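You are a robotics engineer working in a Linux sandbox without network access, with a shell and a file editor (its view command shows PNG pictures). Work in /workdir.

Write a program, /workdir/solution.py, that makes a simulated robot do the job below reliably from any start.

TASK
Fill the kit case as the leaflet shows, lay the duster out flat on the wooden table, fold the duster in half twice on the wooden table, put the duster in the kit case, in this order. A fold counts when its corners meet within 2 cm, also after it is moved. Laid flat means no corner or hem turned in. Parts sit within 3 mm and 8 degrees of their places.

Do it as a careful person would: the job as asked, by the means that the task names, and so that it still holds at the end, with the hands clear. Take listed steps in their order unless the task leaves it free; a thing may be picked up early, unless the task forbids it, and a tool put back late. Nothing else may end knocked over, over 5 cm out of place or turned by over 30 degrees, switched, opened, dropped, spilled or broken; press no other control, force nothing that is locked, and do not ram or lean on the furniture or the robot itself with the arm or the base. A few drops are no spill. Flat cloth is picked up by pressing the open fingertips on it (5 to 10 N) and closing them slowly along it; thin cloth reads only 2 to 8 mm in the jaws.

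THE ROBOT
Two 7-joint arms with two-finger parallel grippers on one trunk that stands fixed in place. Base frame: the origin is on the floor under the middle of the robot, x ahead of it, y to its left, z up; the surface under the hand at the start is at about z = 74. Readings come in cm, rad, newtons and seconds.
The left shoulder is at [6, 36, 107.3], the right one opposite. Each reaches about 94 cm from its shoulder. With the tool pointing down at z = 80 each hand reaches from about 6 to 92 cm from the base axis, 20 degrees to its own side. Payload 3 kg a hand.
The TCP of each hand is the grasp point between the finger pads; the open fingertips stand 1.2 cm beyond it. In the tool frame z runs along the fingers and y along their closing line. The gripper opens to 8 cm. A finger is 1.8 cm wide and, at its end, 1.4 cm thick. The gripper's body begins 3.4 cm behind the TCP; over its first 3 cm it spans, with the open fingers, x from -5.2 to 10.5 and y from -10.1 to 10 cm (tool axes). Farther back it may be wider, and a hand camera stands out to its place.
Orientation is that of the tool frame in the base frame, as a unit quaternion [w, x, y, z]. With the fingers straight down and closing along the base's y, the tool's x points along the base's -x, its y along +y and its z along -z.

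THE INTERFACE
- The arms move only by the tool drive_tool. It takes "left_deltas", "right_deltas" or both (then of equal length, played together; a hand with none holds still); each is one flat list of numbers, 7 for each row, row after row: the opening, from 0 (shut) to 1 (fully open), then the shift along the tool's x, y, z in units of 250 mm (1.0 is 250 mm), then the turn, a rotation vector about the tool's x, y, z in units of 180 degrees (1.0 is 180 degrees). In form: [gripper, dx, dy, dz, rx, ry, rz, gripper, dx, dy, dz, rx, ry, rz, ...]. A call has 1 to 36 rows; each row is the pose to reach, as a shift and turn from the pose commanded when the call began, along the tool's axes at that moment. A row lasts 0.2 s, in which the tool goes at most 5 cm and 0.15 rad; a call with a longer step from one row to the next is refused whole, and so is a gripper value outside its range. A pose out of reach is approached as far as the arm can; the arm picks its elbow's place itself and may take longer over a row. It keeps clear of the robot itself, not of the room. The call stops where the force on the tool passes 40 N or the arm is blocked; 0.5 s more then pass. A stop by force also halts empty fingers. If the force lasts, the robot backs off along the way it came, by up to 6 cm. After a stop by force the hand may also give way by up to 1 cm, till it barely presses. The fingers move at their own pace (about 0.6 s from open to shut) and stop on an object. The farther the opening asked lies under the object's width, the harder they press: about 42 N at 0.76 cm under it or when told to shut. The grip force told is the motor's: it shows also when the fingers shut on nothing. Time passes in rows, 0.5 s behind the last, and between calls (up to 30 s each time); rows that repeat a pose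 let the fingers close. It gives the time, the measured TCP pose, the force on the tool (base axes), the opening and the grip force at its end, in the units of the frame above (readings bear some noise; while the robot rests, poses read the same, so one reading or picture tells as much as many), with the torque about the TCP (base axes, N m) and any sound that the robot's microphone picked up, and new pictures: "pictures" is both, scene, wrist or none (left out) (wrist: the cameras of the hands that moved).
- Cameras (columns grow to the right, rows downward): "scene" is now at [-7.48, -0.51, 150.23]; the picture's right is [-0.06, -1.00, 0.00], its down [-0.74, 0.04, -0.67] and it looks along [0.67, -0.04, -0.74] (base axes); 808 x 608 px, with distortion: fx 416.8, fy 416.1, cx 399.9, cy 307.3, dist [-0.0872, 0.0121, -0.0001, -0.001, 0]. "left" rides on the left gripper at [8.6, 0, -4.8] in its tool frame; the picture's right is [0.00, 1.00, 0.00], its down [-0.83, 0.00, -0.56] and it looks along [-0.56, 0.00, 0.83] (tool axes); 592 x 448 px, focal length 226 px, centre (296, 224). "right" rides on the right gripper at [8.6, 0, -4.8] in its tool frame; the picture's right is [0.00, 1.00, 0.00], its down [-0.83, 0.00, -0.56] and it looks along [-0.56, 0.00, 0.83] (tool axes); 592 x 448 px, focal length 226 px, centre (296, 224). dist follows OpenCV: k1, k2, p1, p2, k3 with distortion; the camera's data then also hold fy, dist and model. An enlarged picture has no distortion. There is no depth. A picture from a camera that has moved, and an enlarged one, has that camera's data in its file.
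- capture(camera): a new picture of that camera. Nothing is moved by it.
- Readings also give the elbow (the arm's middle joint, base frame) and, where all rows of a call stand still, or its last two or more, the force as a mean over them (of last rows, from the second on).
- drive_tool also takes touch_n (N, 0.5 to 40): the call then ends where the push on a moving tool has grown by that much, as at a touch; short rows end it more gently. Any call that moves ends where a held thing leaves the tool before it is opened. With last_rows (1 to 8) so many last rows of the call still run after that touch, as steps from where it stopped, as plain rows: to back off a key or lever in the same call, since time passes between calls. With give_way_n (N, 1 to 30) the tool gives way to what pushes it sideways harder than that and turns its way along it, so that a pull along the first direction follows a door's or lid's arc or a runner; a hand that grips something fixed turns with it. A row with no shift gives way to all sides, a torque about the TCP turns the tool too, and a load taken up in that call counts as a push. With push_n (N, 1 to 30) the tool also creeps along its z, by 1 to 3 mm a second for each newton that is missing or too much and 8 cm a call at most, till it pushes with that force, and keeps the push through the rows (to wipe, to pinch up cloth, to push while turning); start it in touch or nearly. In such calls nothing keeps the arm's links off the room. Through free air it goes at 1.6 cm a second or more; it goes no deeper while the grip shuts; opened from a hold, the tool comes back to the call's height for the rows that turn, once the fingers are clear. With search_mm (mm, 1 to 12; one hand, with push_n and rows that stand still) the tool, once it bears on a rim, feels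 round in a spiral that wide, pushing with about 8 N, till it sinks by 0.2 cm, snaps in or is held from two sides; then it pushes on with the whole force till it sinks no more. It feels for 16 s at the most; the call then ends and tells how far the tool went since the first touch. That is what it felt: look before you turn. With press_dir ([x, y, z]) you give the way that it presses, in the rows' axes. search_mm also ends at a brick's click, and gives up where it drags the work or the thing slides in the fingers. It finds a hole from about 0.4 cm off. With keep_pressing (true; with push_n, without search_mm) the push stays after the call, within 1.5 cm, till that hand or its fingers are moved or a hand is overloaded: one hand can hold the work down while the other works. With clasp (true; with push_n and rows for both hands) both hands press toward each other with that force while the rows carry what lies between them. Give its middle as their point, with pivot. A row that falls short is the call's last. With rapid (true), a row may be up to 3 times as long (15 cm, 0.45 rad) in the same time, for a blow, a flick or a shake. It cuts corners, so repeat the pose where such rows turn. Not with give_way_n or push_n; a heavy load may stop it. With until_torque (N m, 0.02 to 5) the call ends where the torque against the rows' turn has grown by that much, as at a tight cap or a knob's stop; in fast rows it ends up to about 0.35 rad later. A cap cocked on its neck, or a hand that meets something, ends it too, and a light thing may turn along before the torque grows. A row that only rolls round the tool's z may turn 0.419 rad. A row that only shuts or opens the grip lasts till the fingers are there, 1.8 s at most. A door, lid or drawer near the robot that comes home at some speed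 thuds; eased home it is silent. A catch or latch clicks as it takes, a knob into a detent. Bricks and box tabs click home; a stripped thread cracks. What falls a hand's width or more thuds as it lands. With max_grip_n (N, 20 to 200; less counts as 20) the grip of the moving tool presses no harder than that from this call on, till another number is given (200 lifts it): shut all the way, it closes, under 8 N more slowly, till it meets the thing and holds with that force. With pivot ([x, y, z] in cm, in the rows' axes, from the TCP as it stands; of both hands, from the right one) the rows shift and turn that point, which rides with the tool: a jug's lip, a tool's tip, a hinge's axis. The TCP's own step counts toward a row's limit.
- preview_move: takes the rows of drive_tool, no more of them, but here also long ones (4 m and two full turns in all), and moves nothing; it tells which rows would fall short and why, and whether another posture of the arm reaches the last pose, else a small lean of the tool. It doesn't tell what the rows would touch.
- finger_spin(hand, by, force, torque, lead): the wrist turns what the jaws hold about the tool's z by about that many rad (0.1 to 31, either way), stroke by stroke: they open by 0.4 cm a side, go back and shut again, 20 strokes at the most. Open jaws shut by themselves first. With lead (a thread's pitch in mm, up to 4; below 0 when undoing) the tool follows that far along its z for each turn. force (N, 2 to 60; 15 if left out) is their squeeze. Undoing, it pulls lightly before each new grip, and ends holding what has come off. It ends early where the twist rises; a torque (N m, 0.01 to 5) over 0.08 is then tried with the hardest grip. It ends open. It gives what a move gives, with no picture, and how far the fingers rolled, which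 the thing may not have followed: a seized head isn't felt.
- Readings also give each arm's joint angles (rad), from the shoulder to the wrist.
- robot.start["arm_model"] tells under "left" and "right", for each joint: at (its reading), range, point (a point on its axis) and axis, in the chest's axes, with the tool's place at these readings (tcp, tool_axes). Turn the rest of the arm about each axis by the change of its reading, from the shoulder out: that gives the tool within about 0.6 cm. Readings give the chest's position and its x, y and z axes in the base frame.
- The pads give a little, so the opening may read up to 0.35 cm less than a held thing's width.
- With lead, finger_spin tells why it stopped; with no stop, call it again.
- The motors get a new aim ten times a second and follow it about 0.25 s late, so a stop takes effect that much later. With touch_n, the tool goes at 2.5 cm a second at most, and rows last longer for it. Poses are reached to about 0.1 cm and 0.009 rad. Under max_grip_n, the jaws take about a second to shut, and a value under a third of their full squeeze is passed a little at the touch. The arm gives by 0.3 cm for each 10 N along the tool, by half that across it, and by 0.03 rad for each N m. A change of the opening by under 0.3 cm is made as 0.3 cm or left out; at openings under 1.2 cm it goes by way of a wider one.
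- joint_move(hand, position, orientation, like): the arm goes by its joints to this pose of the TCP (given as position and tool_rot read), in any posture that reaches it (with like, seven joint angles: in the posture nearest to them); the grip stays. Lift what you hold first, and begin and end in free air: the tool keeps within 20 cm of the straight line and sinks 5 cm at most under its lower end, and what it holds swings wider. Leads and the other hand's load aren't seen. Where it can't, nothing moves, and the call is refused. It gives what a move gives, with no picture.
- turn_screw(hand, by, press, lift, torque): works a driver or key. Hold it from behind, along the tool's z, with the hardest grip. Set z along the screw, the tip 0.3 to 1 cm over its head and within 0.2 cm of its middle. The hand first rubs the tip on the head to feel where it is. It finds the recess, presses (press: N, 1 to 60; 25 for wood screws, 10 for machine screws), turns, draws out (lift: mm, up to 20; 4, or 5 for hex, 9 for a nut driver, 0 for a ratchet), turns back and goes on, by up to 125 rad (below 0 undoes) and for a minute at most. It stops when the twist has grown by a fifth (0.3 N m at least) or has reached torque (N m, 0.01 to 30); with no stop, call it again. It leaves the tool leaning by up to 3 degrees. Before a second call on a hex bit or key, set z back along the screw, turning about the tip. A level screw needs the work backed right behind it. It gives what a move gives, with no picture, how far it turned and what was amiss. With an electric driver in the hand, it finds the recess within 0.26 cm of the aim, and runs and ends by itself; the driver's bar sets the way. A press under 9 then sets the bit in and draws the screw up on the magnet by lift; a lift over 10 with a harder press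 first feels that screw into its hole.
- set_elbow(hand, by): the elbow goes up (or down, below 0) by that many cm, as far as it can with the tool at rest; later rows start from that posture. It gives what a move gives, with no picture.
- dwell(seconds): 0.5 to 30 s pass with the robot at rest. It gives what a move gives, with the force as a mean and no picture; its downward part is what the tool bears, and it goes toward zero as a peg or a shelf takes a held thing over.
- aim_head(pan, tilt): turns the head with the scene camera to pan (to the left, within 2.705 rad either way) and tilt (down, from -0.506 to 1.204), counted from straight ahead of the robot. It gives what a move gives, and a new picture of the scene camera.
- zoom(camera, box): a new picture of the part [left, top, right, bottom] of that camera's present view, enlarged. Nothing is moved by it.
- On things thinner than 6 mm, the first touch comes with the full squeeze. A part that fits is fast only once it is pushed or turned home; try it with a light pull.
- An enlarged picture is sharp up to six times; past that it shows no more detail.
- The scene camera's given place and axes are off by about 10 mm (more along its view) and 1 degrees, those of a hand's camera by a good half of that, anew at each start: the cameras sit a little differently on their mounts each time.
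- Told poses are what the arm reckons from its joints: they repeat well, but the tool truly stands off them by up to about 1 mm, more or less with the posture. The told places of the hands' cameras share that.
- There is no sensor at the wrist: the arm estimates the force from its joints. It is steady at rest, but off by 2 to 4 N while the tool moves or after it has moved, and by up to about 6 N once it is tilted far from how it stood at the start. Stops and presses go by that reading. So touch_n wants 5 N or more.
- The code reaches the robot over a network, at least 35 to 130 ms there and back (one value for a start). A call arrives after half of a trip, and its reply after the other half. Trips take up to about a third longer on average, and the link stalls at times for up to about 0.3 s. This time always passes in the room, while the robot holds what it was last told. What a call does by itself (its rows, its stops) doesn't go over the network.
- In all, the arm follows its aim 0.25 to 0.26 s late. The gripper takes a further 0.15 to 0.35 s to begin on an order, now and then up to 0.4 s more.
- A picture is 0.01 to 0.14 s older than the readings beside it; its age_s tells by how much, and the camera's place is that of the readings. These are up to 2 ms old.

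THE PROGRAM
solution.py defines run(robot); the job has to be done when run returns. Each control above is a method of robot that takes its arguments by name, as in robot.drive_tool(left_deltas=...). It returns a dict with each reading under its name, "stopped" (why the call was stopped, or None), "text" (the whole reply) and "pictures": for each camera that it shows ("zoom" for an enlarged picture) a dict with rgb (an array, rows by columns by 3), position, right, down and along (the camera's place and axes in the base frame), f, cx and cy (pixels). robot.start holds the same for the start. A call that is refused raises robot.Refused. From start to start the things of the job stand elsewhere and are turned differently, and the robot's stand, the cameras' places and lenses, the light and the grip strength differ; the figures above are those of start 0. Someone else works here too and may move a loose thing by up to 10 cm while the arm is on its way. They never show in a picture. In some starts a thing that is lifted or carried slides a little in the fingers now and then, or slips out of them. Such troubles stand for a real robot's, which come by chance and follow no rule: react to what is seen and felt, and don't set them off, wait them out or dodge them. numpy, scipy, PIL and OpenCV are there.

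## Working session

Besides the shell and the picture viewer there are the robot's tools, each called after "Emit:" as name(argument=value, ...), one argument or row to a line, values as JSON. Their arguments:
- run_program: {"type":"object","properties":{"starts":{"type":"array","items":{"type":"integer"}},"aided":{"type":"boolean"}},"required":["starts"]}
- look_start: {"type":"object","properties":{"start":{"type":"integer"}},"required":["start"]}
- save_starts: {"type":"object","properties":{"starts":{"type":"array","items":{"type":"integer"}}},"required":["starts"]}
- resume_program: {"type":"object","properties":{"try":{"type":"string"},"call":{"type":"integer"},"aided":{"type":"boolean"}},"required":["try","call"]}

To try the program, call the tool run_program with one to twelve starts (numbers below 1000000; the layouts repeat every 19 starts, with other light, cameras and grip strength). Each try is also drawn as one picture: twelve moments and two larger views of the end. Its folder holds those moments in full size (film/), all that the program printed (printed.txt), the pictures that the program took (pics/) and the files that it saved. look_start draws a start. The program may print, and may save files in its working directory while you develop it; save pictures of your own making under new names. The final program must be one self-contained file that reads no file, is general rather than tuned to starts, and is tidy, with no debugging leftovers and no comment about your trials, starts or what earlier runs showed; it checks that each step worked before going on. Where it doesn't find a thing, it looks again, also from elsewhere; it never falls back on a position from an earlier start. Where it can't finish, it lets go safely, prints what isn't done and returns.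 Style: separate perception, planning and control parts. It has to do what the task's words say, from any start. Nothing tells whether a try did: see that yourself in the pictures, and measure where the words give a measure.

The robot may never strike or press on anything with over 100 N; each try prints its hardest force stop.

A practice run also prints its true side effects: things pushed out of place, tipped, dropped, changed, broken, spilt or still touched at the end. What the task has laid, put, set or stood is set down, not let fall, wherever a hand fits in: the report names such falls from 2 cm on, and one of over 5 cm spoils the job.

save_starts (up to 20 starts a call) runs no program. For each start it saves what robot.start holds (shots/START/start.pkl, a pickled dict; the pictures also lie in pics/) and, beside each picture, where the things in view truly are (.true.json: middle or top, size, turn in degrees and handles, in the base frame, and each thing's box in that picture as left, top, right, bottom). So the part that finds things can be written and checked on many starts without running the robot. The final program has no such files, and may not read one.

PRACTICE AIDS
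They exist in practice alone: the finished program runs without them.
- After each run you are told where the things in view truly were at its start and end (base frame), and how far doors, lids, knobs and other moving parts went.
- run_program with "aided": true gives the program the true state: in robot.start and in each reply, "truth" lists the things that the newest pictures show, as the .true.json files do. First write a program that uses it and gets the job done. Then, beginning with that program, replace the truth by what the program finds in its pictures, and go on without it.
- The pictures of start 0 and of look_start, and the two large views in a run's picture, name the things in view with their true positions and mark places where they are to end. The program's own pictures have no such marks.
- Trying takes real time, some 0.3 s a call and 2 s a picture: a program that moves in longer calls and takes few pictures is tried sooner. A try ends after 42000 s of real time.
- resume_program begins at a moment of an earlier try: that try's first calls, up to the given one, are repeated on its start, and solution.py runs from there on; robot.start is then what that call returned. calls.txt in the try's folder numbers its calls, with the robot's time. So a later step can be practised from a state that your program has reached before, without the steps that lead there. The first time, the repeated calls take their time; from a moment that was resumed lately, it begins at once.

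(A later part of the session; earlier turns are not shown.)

```bash
cd /workdir && wc -l src/*.py && cat src/h_plan_duster.py
```

```text
   110 src/a_geometry.py
   120 src/b_pictures.py
   171 src/c_case.py
    83 src/d_table.py
   141 src/e_sheet.py
   193 src/f_parts.py
   197 src/g_room.py
   340 src/h_plan_duster.py
   149 src/i_plan_kit.py
   151 src/k_arms.py
   127 src/m_place.py
   193 src/n_kit.py
   238 src/p_duster.py
  2213 total


PINCH_Z = TABLE_Z + FINGERTIP + 0.2
HALF_FOLD = DUSTER_SIDE / 2


def cheapest(choices):
    """The things of (cost, thing) pairs, the cheapest first."""
    return [thing for _, thing in sorted(choices, key=lambda choice: choice[0])]


class Pinch:
    """Where open fingertips close on the cloth: pressed on it, or with no `push`, from either side of it."""

    def __init__(self, site, yaw, pitch, opening, push=7.0, floor=TABLE_Z):
        tips = Pose((0, 0, 0), yaw, pitch).place([0, 0, FINGERTIP])
        self.pose = resting(Pose(at(site, 0) - tips, yaw, pitch), opening, floor + 0.15)
        self.opening, self.push = opening, push

    def fingertips(self):
        """The corners of the two fingertips' ends."""
        half = self.opening / 2
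        return self.pose.place([[[x, side * y, FINGERTIP] for x in (-0.9, 0.9) for y in (half, half + 1.4)]
                                for side in (-1, 1)])


def poses_of(pinches):
    return {hand: pinch.pose for hand, pinch in pinches.items()}


class Pair:
    """Two hands that hold the duster between them, and move as one."""

    def __init__(self, step):
        across = (step["left"].position - step["right"].position)[:2]
        self.middle = (step["left"].position + step["right"].position)[:2] / 2
        self.span = float(np.linalg.norm(across))
        self.turn = wrap(bearing(across) - 90)
        self.angles = {hand: unwound(hand, step[hand]).angles - [self.turn, 0, 0] for hand in HANDS}

    def eased(self, share, lean):
        """The pair with its hands turned along the held edge by a share, and leaning toward the robot."""
        pair = copy.copy(self)
        pair.angles = {hand: np.array([yaw - share * wrap(yaw, 180), -lean * np.sign(heading(yaw)[0]), 0])
                       for hand, (yaw, _, _) in self.angles.items()}
        return pair

    def step(self, middle, z, span=None, turn=0.0):
        half = heading(90 + turn) * (self.span if span is None else span) / 2
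        return {hand: leaned_into_reach(hand, Pose(at(middle + SIDE[hand] * half, z),
                                                   *self.angles[hand] + [turn, 0, 0]))
                for hand in HANDS}

    def can_turn(self, middle, turn=0.0):
        """Whether both wrists get to this turn without unwinding."""
        return all(abs(self.angles[hand][0] + turn - WRIST_MIDDLE[hand]
                       - bearing(pose.position - SHOULDER[hand])) < 150
                   for hand, pose in self.step(middle, 100, None, turn).items())

    def swing(self, middle, low, high, turn=0.0):
        """Steps that lift the duster straight up to `low`, then carry and turn it on the way up."""
        return [self.step(self.middle + (middle - self.middle) * share, low + (high - low) * share ** 0.7,
                          None, self.turn + (turn - self.turn) * share) for share in np.linspace(0, 1, 6)]


def landed(step):
    """The step with the hands so low that their fingers can just open."""
    return {hand: resting(pose, 7.0, TABLE_Z + 0.45) for hand, pose in step.items()}


class Spread:
    """A plan to hold the duster up taut by two tips, and to draw it down on the table.

    Its lower edge lands at x = `first`, and the hands end at x = `last`.
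    """

    def __init__(self, pinches, pair, lane, first, last, drop):
        self.pinches, self.pair, self.lane, self.first, self.last = pinches, pair, lane, first, last
        self.way = np.sign(last - first)
        self.touch_z = PINCH_Z + drop
        self.hang = np.array([min(first, last) + (12 if self.way > 0 else 20), lane])

    def lift(self):
        return Pair(poses_of(self.pinches)).swing(self.hang, 90, self.touch_z + 2.5)

    def stretched(self):
        pair = Pair(poses_of(self.pinches))
        return pair.step(self.hang, self.touch_z + 2.5, min(pair.span + 14, 44))

    def lay(self, span):
        first, last, way, z = self.first, self.last, self.way, self.touch_z
        slope = np.linspace((first + way * 3.5, z - 2), (last - way * 1.5, PINCH_Z + 1.5), 4)
        steps = [self.pair.step((x, self.lane + max(span - 31, 0) / 2), height, span)
                 for x, height in ((first, z + 2.5), (first + way * 0.5, z), *slope, (last, PINCH_Z))]
        return steps[:-1] + [landed(steps[-1])]


class Fold:
    """A plan to lift the duster by its middle line, and to lay it down doubled round `centre`.

    The hanging halves are drawn in over the table's front edge, which brushes both backward.
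    Where they bend on to the table, the layers shift against each other; so the hands lean
    forward, and bend them as much the other way.
    """
    LEAN = 72

    def __init__(self, pinches, front, centre, stretch, parting):
        self.pinches, self.front, self.centre = pinches, front, centre
        self.parting = parting       # how far the fingers open as they push the crease over
        self.pair = Pair(poses_of(pinches))
        self.pair.span += stretch
        self.gathered = max(pinch.opening for pinch in pinches.values()) / 2

    def leaning(self, x, z):
        """A step in which the hands lean as far as the table and their reach let them."""
        upright = self.pair.step(np.array([x, self.centre[1]]), z)
        for lean in range(self.LEAN, -1, -3):
            step = {hand: pose.turned([0, 1, 0], lean) for hand, pose in upright.items()}
            if all(clearance([], pose, 0.0) > 0.8 and arm_stretch(hand, pose) < 70 for hand, pose in step.items()):
                break
        return step

    def lift(self):
        z = PINCH_Z + HALF_FOLD - self.gathered + 3.2
        return self.pair.swing(np.array([self.front + 5, self.centre[1]]), z, z) + [
            self.leaning(self.front + x, z) for x in (2, -0.5)]

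    def lay(self):
        z = PINCH_Z + HALF_FOLD - self.gathered - 3.5
        end = self.centre + [HALF_FOLD / 2 - self.gathered + 0.7, 0]
        places = [(self.front - 0.5, z), (self.front + 4, z),
                  *np.linspace((self.front + 9, z), (end[0], PINCH_Z + 0.9), 6)[:-1]]
        return [self.leaning(*place) for place in places] + [landed(self.pair.step(end, PINCH_Z))]


def hems(sheet):
    """(cost, tip, tip) of the stretches of the outline that may be hems, counter-clockwise."""
    ends = [sheet.tip_at(tip.index + way * int(run / OUTLINE_STEP - 3))
            for tip in sheet.tips if tip.crisp for way, run in zip((-1, 1), tip.runs)]
    ends = [end for end in ends if dist(end.place, sheet.tip_near(end.place).place) > 4]
    found = []
    for a, b in itertools.permutations(sheet.tips + ends, 2):
        length, count = dist(a.place, b.place), (b.index - a.index) % len(sheet.outline)
        crisp = a.crisp + b.crisp
        if (DUSTER_SIDE - (14 if crisp else 7) < length < DUSTER_SIDE + 2.5
                and count * OUTLINE_STEP < 1.4 * length):
            blunt = sum(np.clip(tip.angle - 95, 0, 45) + max(75 - tip.angle, 0) / 2 for tip in (a, b))
            found.append((abs(length - DUSTER_SIDE) * (0.5 if crisp else 1) + blunt / 12 - 6 * crisp
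                          + sheet.bulge(sheet.stretch(a.index, count)), a, b))
    return found


def likely_corners(sheet):
    """The tips: first those that stand out like the duster's own corners and lie near the robot."""
    return cheapest((max(tip.angle, 90) - 40 * tip.crisp - 4 * np.clip(min(tip.runs), 10, 20)
                     - 2 * dist(tip.place, sheet.middle) + tip.place[0], tip) for tip in sheet.tips)


def kite_flank(sheet, head):
    """The point on the side of the trailing end, after the duster was dragged by `head`."""
    spokes = sheet.outline - head.place
    reach = np.linalg.norm(spokes, axis=1)
    aside = np.abs(spokes @ perp(unit(spokes[reach.argmax()])))
    return sheet.tip_at(int(np.where(reach > min(DUSTER_SIDE, reach.max() - 3), aside, -1).argmax()))


class DusterPlanner:
    """Works out where the hands take the duster, and where they lay it down."""

    def __init__(self, table, case):
        self.table, self.case = table, case
        self.obstacles = fixtures(table) + case_solids(case) + [
            Solid.box(case.place([ROW_X, 0], TABLE_Z), [3.0, 10.0, 10.0], about(UP, case.yaw))]
        self.case_side = case.place([CASE_HALF, CASE_HALF * [-1, 1]])[:, 1].max()
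        self.lane = max(self.case_side + 20, 0.0)
        self.refused = []            # (hand, pose) of pinches that the arms couldn't get to

    def allows(self, pinches):
        """Whether the hands fit at these pinches, with their fingertips on the table."""
        step = poses_of(pinches)
        if any(hand in step and dist(step[hand].position, pose.position) < 2
               and dist(step[hand].axes, pose.axes) < 0.15 for hand, pose in self.refused):
            return False
        return (all(self.table.holds(pinch.fingertips(), -0.3).all()
                    and is_free(self.obstacles, {hand: pinch.pose}, pinch.opening)
                    for hand, pinch in pinches.items())
                and (len(step) < 2 or min(arms_gap({hand: pose.raised_to(z) for hand, pose in step.items()})
                                          for z in (PINCH_Z, 90)) > 0.6))

    def easiest(self, hand, pinches):
        """(cost, pinch) of the pinch that suits the arm best among those that fit, or None."""
        rated = sorted(((abs(pinch.pose.angles[1]) / 12 + strain(hand, pinch.pose), pinch) for pinch in pinches),
                       key=lambda choice: choice[0])
        return next((choice for choice in rated if self.allows({hand: choice[1]})), None)

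    def pinches(self, hand, sheet, tip):
        """(cost, pinch) of the ways to take a tip: best from either side of it, else along one of its edges."""
        half, pointed = np.radians(tip.angle / 2), tip.angle < 125
        depth = np.clip(2.1 / np.tan(half), 1.3, 3.5)
        ways = [(abs(skew) / 8, skew, depth, 0.55 * np.sign(skew) * np.sin(2 * half), 7.5 if pointed else 5.0)
                for skew in (0, -15, 15)]
        if pointed:
            along = 2.0 + 1.4 / np.tan(2 * half)
            ways += [(5.0, side * (90 - tip.angle / 2), along * np.cos(half) + 1.4 * np.sin(half),
                      side * (along * np.sin(half) - 1.4 * np.cos(half)), 5.0) for side in (-1, 1)]
        choices = []
        for (cost, skew, inside, aside, opening), flip in itertools.product(ways, (0, 180)):
            for more in (0, 1, 2, 3.5, 5):
                site = tip.place + tip.inward * (inside + more) - perp(tip.inward) * aside
                choice = self.easiest(hand, (Pinch(site, bearing(tip.inward) + skew + flip, pitch, opening,
                                                   floor=self.case.floor(site)) for pitch in (0, -12, 12, -24, 24)))
                if choice:
                    choices.append((cost + more + choice[0] + (wrist_turn(hand, choice[1].pose) / 150) ** 2, choice[1]))
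                    break
        for _, pinch in choices:
            if max(sheet.depth(corners).max() for corners in pinch.fingertips()) < 0.25:
                pinch.push = 0.0
        return choices

    def drag(self, hand):
        """Steps that hang the duster from one hand and draw it out along the table, to the left."""
        x, y = max(self.table.front + 16, 46), np.clip(self.case_side + 10, -16, self.table.left - 52)
        places = ((x, y, 123), (x, y + 3, 118), (x, y + 24, 94), (x, y + 45, PINCH_Z + 1))
        if hand == "right":
            places = ((x - 4, self.lane - 5, 116), (x, self.lane, 100), (x, self.lane + 12, PINCH_Z + 2))
        return [{hand: leaned_into_reach(hand, Pose(place, WRIST_MIDDLE[hand]))} for place in places]

    def spread(self, sheet, a, b, is_hem):
        """The best plan to spread the duster from two tips, or None.

        A hem is laid with the same face up if that can be done, since turning it over twists its corners.
        """
        rated = []
        for behind, tips in ((False, (a, b)), (True, (b, a))):
            turn = wrap(bearing(tips[0].place - tips[1].place) - 90)
            choices = (self.pinches(hand, sheet, tip) if abs(turn) < 115 else [] for hand, tip in zip(HANDS, tips))
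            for (first, left), (second, right) in itertools.product(*choices):
                askew = sum(abs(wrap(pinch.pose.yaw - turn)) for pinch in (left, right))
                rated.append((first + second + (turn / 70) ** 2 + askew / 120 + 3 * (behind and is_hem),
                              ({"left": left, "right": right}, behind and is_hem)))
        middle, across = (self.table.front + 14, self.lane + 4), perp(unit(b.place - a.place))
        options = list(itertools.islice(
            ((pinches, away) for pinches, away in cheapest(rated)
             if Pair(poses_of(pinches)).can_turn(middle) and self.allows(pinches)), 10))
        plans = (self.fit_spread(pinches, away, abs((Pair(poses_of(pinches)).middle - a.place) @ across))
                 for pinches, away in options + [(pinches, False) for pinches, away in options[:3] if away])
        return next(filter(None, plans), None)

    def fit_spread(self, pinches, away, inset):
        """The plan that lays the duster between the table's edge and the leaflet, or None."""
        pair, front, inset = Pair(poses_of(pinches)), self.table.front, np.clip(inset, 1.2, 3.0)
        for ease, lane in itertools.product(((0, 0), (0.5, 0), (1, 0), (1, 12), (1, 22)),
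                                            self.lane + np.array([0, 4, 8])):
            back = self.table.clear_to(lane - 19, lane + 19) - 0.7
            margin = np.clip(back - front - DUSTER_SIDE - 0.5, 1.7, 3.5)
            first, last = min(back, front + 42), front + margin + inset
            if away:
                first, last = front - 4, front + margin + DUSTER_SIDE - inset
            plan = Spread(pinches, pair.eased(*ease), lane, first, last, DUSTER_SIDE - inset)
            steps = plan.lay(DUSTER_SIDE - 2.5)
            if all(plan.pair.can_turn(np.array([x, lane])) and is_free(self.obstacles, step, 7.0)
                   for x, step in ((last, steps[-1]), (first, steps[0]))) and all(
                       is_free(self.obstacles, step) for step in plan.lift()[1::2]):
                return plan
        return None

    def fit_fold(self, pinches, centre, half_width, stretch, parting):
        """The plan that lays the doubled duster round `centre`, if it and the hands have room there."""
        plan = Fold(pinches, self.table.front, centre, stretch, parting)
        if (centre[1] - half_width > self.case_side + 1.5 and plan.pair.can_turn(centre)
                and all(is_free(self.obstacles, step, 3.0) for step in plan.lift()[-3:] + plan.lay())):
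            return plan
        return None

    def first_fold(self, corners, trailing):
        """The plan for the flat duster with these corners, or None.

        The middle line is measured from the hem that trailed, since that one lies without slack.
        """
        ends = {}
        for hand, far, near in (("right", *corners[[0, 3]]), ("left", *corners[[1, 2]])):
            slack = np.clip(DUSTER_SIDE - dist(far, near), 0, 1.2)
            ends[hand] = (far + near) / 2 + unit(near - far) * trailing * slack / 2
        across = unit(ends["left"] - ends["right"])
        choices = {hand: self.easiest(hand, (Pinch(end - SIDE[hand] * across * 1.3, bearing(-SIDE[hand] * across),
                                                   pitch, 5.5) for pitch in (0, 8, 14)))
                   for hand, end in ends.items()}
        pinches = {hand: choice[1] for hand, choice in choices.items() if choice}
        spots = cheapest((abs(x - max(14, 50 - self.table.front)) + abs(y - 4) / 2, (x, y))
                         for x in (12.5, 14, 16, 18, 20, 22) for y in (1, 4, 7, 10, 13))
        for x, y in spots if len(pinches) == 2 and self.allows(pinches) else ():
            centre = np.array([self.table.front + x, self.lane + y])
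            if all(self.second_fold(centre + [HALF_FOLD / 2 + off, 0.8], centre - [HALF_FOLD / 2 - off, 0])
                   for off in (-1, 1.5)):
                plan = self.fit_fold(pinches, centre, HALF_FOLD, 0.0, 3.0)
                if plan:
                    return plan
        return None

    def second_fold(self, crease, hem):
        """The plan for the strip, from the middles of its crease and of its hems, or None.

        The hands lean outward, so that their fingertips bite with an edge and gather both layers.
        """
        inward = unit(crease - hem)
        for lean in (18, 14, 10):
            pinches = {"left": Pinch(hem + inward * 1.7, bearing(inward), -20, FULL_OPENING, 9.0),
                       "right": Pinch(crease - inward * 1.55, bearing(-inward), -lean, 6.8, 9.0)}
            for x, y in itertools.product((15, 13.5), (2, 5, -1, 8)) if self.allows(pinches) else ():
                centre = np.array([self.table.front + x, self.lane + y])
                plan = self.fit_fold(pinches, centre, HALF_FOLD / 2 + 3, 0.8, FULL_OPENING)
                if plan:
                    return plan
        return None

    def stack_pinch(self, square):
        """The right hand's pinch from either side of the folded duster's four corners, or None."""
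        corners = square.quadrilateral()
        inward = unit(corners[0] - corners[2])
        along, across = square.outline @ inward, square.outline @ perp(inward)
        for depth in along.min() + np.arange(3.8, 2.0, -0.05):
            tip = across[along < depth]
            if np.ptp(tip) < FULL_OPENING - 0.5:
                break
        site = inward * (depth - 0.9) + perp(inward) * (tip.min() + tip.max()) / 2
        pinch = Pinch(site, bearing(inward), 0, FULL_OPENING, 0.0)
        return pinch if self.allows({"right": pinch}) else None

    def stow(self, pinch):
        """Steps that hang the folded duster from its corners, and steps that lay it along the tray's diagonal.

        The hand leans toward the cloth as far as this hangs down, so that it doesn't work loose.
        """
        start, inward = pinch.pose, at(heading(pinch.pose.yaw), 0)
        lift = [Pose(start.position + inward * along + UP * up, start.yaw, pitch)
                for along, up, pitch in ((2, 6, 25), (7, 14, 45), (14, 25, 50))]
        middle, yaw = self.case.place(TRAY_MIDDLE, TRAY_Z), self.case.yaw + 45
        lay = [Pose(middle - at(heading(yaw), 0) * along + UP * up, yaw, pitch) for along, up, pitch in (
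            (-8.5, 26, 50), (-8.5, 21, 50), (-3, 16, 45), (3.3, 9.5, 30), (9.1, 3, 10), (9.1, 1.5, 3))]
        return [[{"right": leaned_into_reach("right", pose)} for pose in poses] for poses in (lift + lay[:1], lay[1:])]
```

```bash
cd /workdir && cat src/p_duster.py
```

```text
class DusterWork:
    """Lays the duster flat, folds it twice and puts it in the case."""
    HOLDING = 0.08                   # the least opening that shows cloth between the pads

    def __init__(self, place):
        self.place, self.arms, self.eyes, self.table = place, place.arms, place.eyes, place.table
        self.planner = DusterPlanner(place.table, place.case)
        self.arms.obstacles = self.planner.obstacles
        self.seen_at = self.table.left - 26
        self.trailing = 0.0          # 1 if the far hem trailed when the duster was last laid, -1 if the near

    # ---- looking

    def sheet_in(self, picture, z):
        table = self.table
        plan = Plan(picture, (table.front - 5, table.right), (table.back, table.left), z, 0.125)
        on_case = np.all(np.abs(self.place.case.local(plan.places)) < CASE_HALF + 1, axis=-1)
        return Sheet(plan, np.where(on_case, 0.3, 0.2))

    def take_view(self):
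        """Takes a hand right above where the duster was seen, and the other aside; returns the first."""
        table = self.table
        hand = "left" if self.seen_at > self.planner.case_side else "right"
        view = pulled_into_reach(hand, Pose((table.front + 15, max(self.seen_at, table.right + 22), 116), 0, 20))
        aside = Pose((table.front + 4, np.clip(view.position[1] - 42, table.right + 20, -25), 110))
        step = {"left": view, "right": aside} if hand == "left" else {"left": self.place.park("left"), "right": view}
        if not self.place.go(step, opening=FULL_OPENING):
            return None
        for tangled in filter(self.arms.is_tangled, HANDS):
            self.arms.untangle(tangled, step[tangled])
        return hand

    def look(self, z=TABLE_Z + 0.2):
        """The duster's outline at height z, seen from right above it."""
        elsewhere = [self.place.case.middle[1], self.planner.lane - 10, self.planner.lane + 30]
        for _ in range(8):
            hand = self.take_view()
            picture = hand and self.eyes.look(hand)
            sheet = picture and self.sheet_in(picture, z)
            if not (sheet and sheet.found):
                self.seen_at = elsewhere.pop() if elsewhere else self.seen_at
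            elif abs(sheet.middle[1] - self.seen_at) > 12:
                self.seen_at = sheet.middle[1]
            else:
                outline = np.c_[sheet.outline, np.full(len(sheet.outline), z)]
                closer = self.sheet_in(self.eyes.enlarge(hand, picture, outline, 2.0), z)
                return closer if closer.found else sheet
        raise Unfinished("the duster can't be found")

    # ---- taking and letting go

    def holds(self, hand):
        return self.arms.opening[hand] == 0 and self.arms.width(hand) > self.HOLDING

    def press_shut(self, pinches, more):
        """Presses the open fingertips on the cloth and closes them along it."""
        arms, now = self.arms, self.arms.poses(pinches)
        shares = (1, 1, 1, 1, 0.85, 0.7, 0.55, 0.4, 0.2, 0, 0)
        rows = [{hand: pose.shifted(pose.axes[:, 1] * 0.03 * (k % 2)) for hand, pose in now.items()}
                for k in range(len(shares))]
        openings = [{hand: pinch.opening * share for hand, pinch in pinches.items()} for share in shares]
        down = np.mean([-UP @ pose.axes for pose in now.values()], axis=0)
        push = max(pinch.push for pinch in pinches.values()) + more
        if not arms.send(rows, openings, push_n=push, press_dir=down.tolist(), max_grip_n=30):
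            arms.jaws(pinches, 0.0)

    def sweep_shut(self, hands):
        """Lowers the open fingertips till they touch, and closes them without pressing."""
        for hand in hands:
            self.arms.shift([hand], UP * -1.1, pace=0.12, touch_n=5)
        self.arms.jaws(hands, 0.0, 4, max_grip_n=200)

    def pinch(self, pinches, more=0.0, in_turn=False):
        """Pinches the cloth, with both hands at once or one after the other; False if they can't get there."""
        start = {hand: pose.shifted(UP * 0.55) for hand, pose in poses_of(pinches).items()}
        if in_turn:
            start["right"] = start["right"].shifted(UP)
        if not self.place.approach(start, {hand: pinch.opening for hand, pinch in pinches.items()}):
            self.planner.refused += poses_of(pinches).items()
            return False
        pressed = {hand: pinch for hand, pinch in pinches.items() if pinch.push}
        if in_turn:
            self.press_shut({"left": pressed.pop("left")}, more)
            self.arms.shift(["right"], -UP)
        if pressed:
            self.press_shut(pressed, more)
        swept = [hand for hand, pinch in pinches.items() if not pinch.push]
        if swept:
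            self.sweep_shut(swept)
        self.arms.shift(pinches, UP * 0.6, max_grip_n=200)
        return True

    def take(self, pinches, in_turn=False):
        """Pinches up the cloth, once more with a hand that comes up empty; True if all hands hold it."""
        if len(pinches) == 1:
            self.place.make_room_for(*pinches)
        if self.pinch(pinches, 0.0, in_turn):
            empty = {hand: pinch for hand, pinch in pinches.items() if not self.holds(hand)}
            if not empty or (self.pinch(empty, 3.0) and all(self.holds(hand) for hand in pinches)):
                self.planner.refused = []
                return True
        self.release(pinches)
        return False

    def release(self, hands, opening=7.0):
        self.arms.jaws(hands, opening, 3)
        self.arms.rise(hands, 82, pace=2.5)

    def carry(self, steps, pace):
        """Takes the duster through steps; if that fails, lowers it on the table and lets go."""
        arms = self.arms
        if arms.move(*steps, pace=pace) and all(self.holds(hand) for hand in steps[-1]):
            return True
        holding = [hand for hand in HANDS if self.holds(hand)]
        spot = np.array([self.table.front + 12, self.planner.lane + 5])
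        if len(holding) == 2:
            pair = Pair(arms.poses())
            arms.move(*pair.swing(spot, 92, 92), pair.step(spot, PINCH_Z + 1.5), pace=2.5)
        elif holding:
            self.place.make_room_for(*holding)
            arms.rise(holding, 100)
            arms.move(*({hand: leaned_into_reach(hand, Pose(at(spot, z), WRIST_MIDDLE[hand])) for hand in holding}
                        for z in (105, PINCH_Z + 3)), pace=2.5)
        self.release(holding or HANDS)
        self.seen_at = spot[1]
        return False

    # ---- laying flat

    def drag_out(self, sheet, tips):
        """Hangs the duster from the first tip in reach and draws it along the table.

        Returns where that tip ends, if the duster was drawn out in full.
        """
        for hand, tip in itertools.product(HANDS, tips):
            pinches = cheapest(self.planner.pinches(hand, sheet, tip))
            if pinches:
                break
        else:
            raise Unfinished("the duster lies out of reach")
        steps = self.planner.drag(hand)
        up = leaned_into_reach(hand, pinches[0].pose.raised_to(92 if hand == "left" else 112))
        if not (self.take({hand: pinches[0]}) and self.carry([{hand: up}], 3.5) and self.carry(steps[:1], 3.5)
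                and self.carry(steps[1:], 2.5)):
            return None
        head = self.arms.pose(hand).position[:2]
        self.release([hand], 4.0)
        self.seen_at, self.trailing = head[1] - 18, 0.0
        return head if hand == "left" else None

    def spread(self, plan):
        arms = self.arms
        if self.take(plan.pinches) and self.carry(plan.lift(), 3.5):
            arms.move(plan.stretched(), pace=0.3, touch_n=6)
            if self.carry(plan.lay(Pair(arms.poses()).span - 0.6), 2.0):
                self.release(HANDS)
                self.seen_at, self.trailing = plan.lane, -plan.way

    def hem_plans(self, sheet, most):
        """Plans to lay the duster by a hem; the one that trailed when it was last laid lies best."""
        rated = [(cost + (0.5 - self.trailing) * ((a.place + b.place) / 2 - sheet.middle)[0] / 8, (a, b))
                 for cost, a, b in hems(sheet) if cost < most]
        return filter(None, (self.planner.spread(sheet, a, b, True) for a, b in cheapest(rated)[:4]))

    def lay_flat(self):
        """Draws the duster out and lays it by its hems till it is flat; returns the plan for its first fold."""
        head, best, idle, near = None, 0.0, 0, 0
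        for _ in range(30):
            sheet = self.look()
            near += sheet.area > 1030
            if sheet.area > 1040 and sheet.shortfall() < min(1.0 + 0.1 * near, 1.4):
                plan = self.planner.first_fold(sheet.quadrilateral(), self.trailing)
                if plan:
                    return plan
            best, idle = (sheet.area, 0) if sheet.area > min(best + 50, 950) else (best, idle + 1)
            tips, plans = likely_corners(sheet), self.hem_plans(sheet, 9 if head is None else -4)
            if head is not None and tips:
                tip = sheet.tip_near(head)
                tips.sort(key=lambda other: -dist(other.place, tip.place))
                plans = itertools.chain(plans, [self.planner.spread(sheet, tip, kite_flank(sheet, tip), False)])
            elif idle > 1:
                plans = itertools.islice(plans, 1, max(4 - idle, 1))
            plan, head = next(plans, None), None
            if plan:
                self.spread(plan)
            else:
                head = self.drag_out(sheet, tips[:4] + [sheet.tip_at(sheet.outline[:, 0].argmin())])
                best, idle = 0.0, 0
        raise Unfinished("the duster won't lie flat")

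    # ---- folding

    def fold(self, plan, in_turn=False):
        """Lays the duster down doubled and pushes its crease over; returns its outline then."""
        if not (plan and self.take(plan.pinches, in_turn) and self.carry(plan.lift(), 2.2)
                and self.carry(plan.lay(), 1.6)):
            return None
        shares, now = np.linspace(0, 1, 7)[1:], self.arms.poses()
        self.arms.send([{hand: pose.shifted(share * np.array([4.5, 0, 0.1])) for hand, pose in now.items()}
                        for share in shares], [dict.fromkeys(HANDS, share * plan.parting) for share in shares])
        self.arms.shift(HANDS, np.array([1.0, 0, 5]), pace=1.5)
        self.seen_at, self.trailing = plan.centre[1], 0.0
        return self.look()

    def fold_twice(self, plan):
        """The outline of the duster after both folds, or None if one goes wrong."""
        strip = self.fold(plan)
        line = strip and strip.middle_line()
        square = line and self.fold(self.planner.second_fold(*line), in_turn=True)
        return square if square and square.is_quarter() else None

    # ---- putting it away

    def stow(self, square):
        """Lays the folded duster in the tray, and presses down the corners that it was held by."""
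        arms, pinch = self.arms, self.planner.stack_pinch(square)
        if not (pinch and self.take({"right": pinch})):
            return False
        lift, lay = self.planner.stow(pinch)
        if not (self.carry(lift, 2.0) and self.carry(lay, 1.2)):
            return False
        arms.jaws(["right"], 4.5, 3)
        low = leaned_into_reach("right", Pose(at(arms.pose("right").position, TRAY_Z + FINGERTIP + 1.0),
                                              arms.pose("right").yaw))
        above = low.shifted(UP * 4.3)
        arms.move({"right": above}, pace=2.0)
        arms.jaws(["right"], 0.0)
        arms.move({"right": low}, pace=1.0)
        return arms.move({"right": above}, pace=1.5)

    def run(self):
        for _ in range(4):
            square = self.fold_twice(self.lay_flat())
            if square and self.stow(square):
                return
        raise Unfinished("the duster won't stay folded")
```

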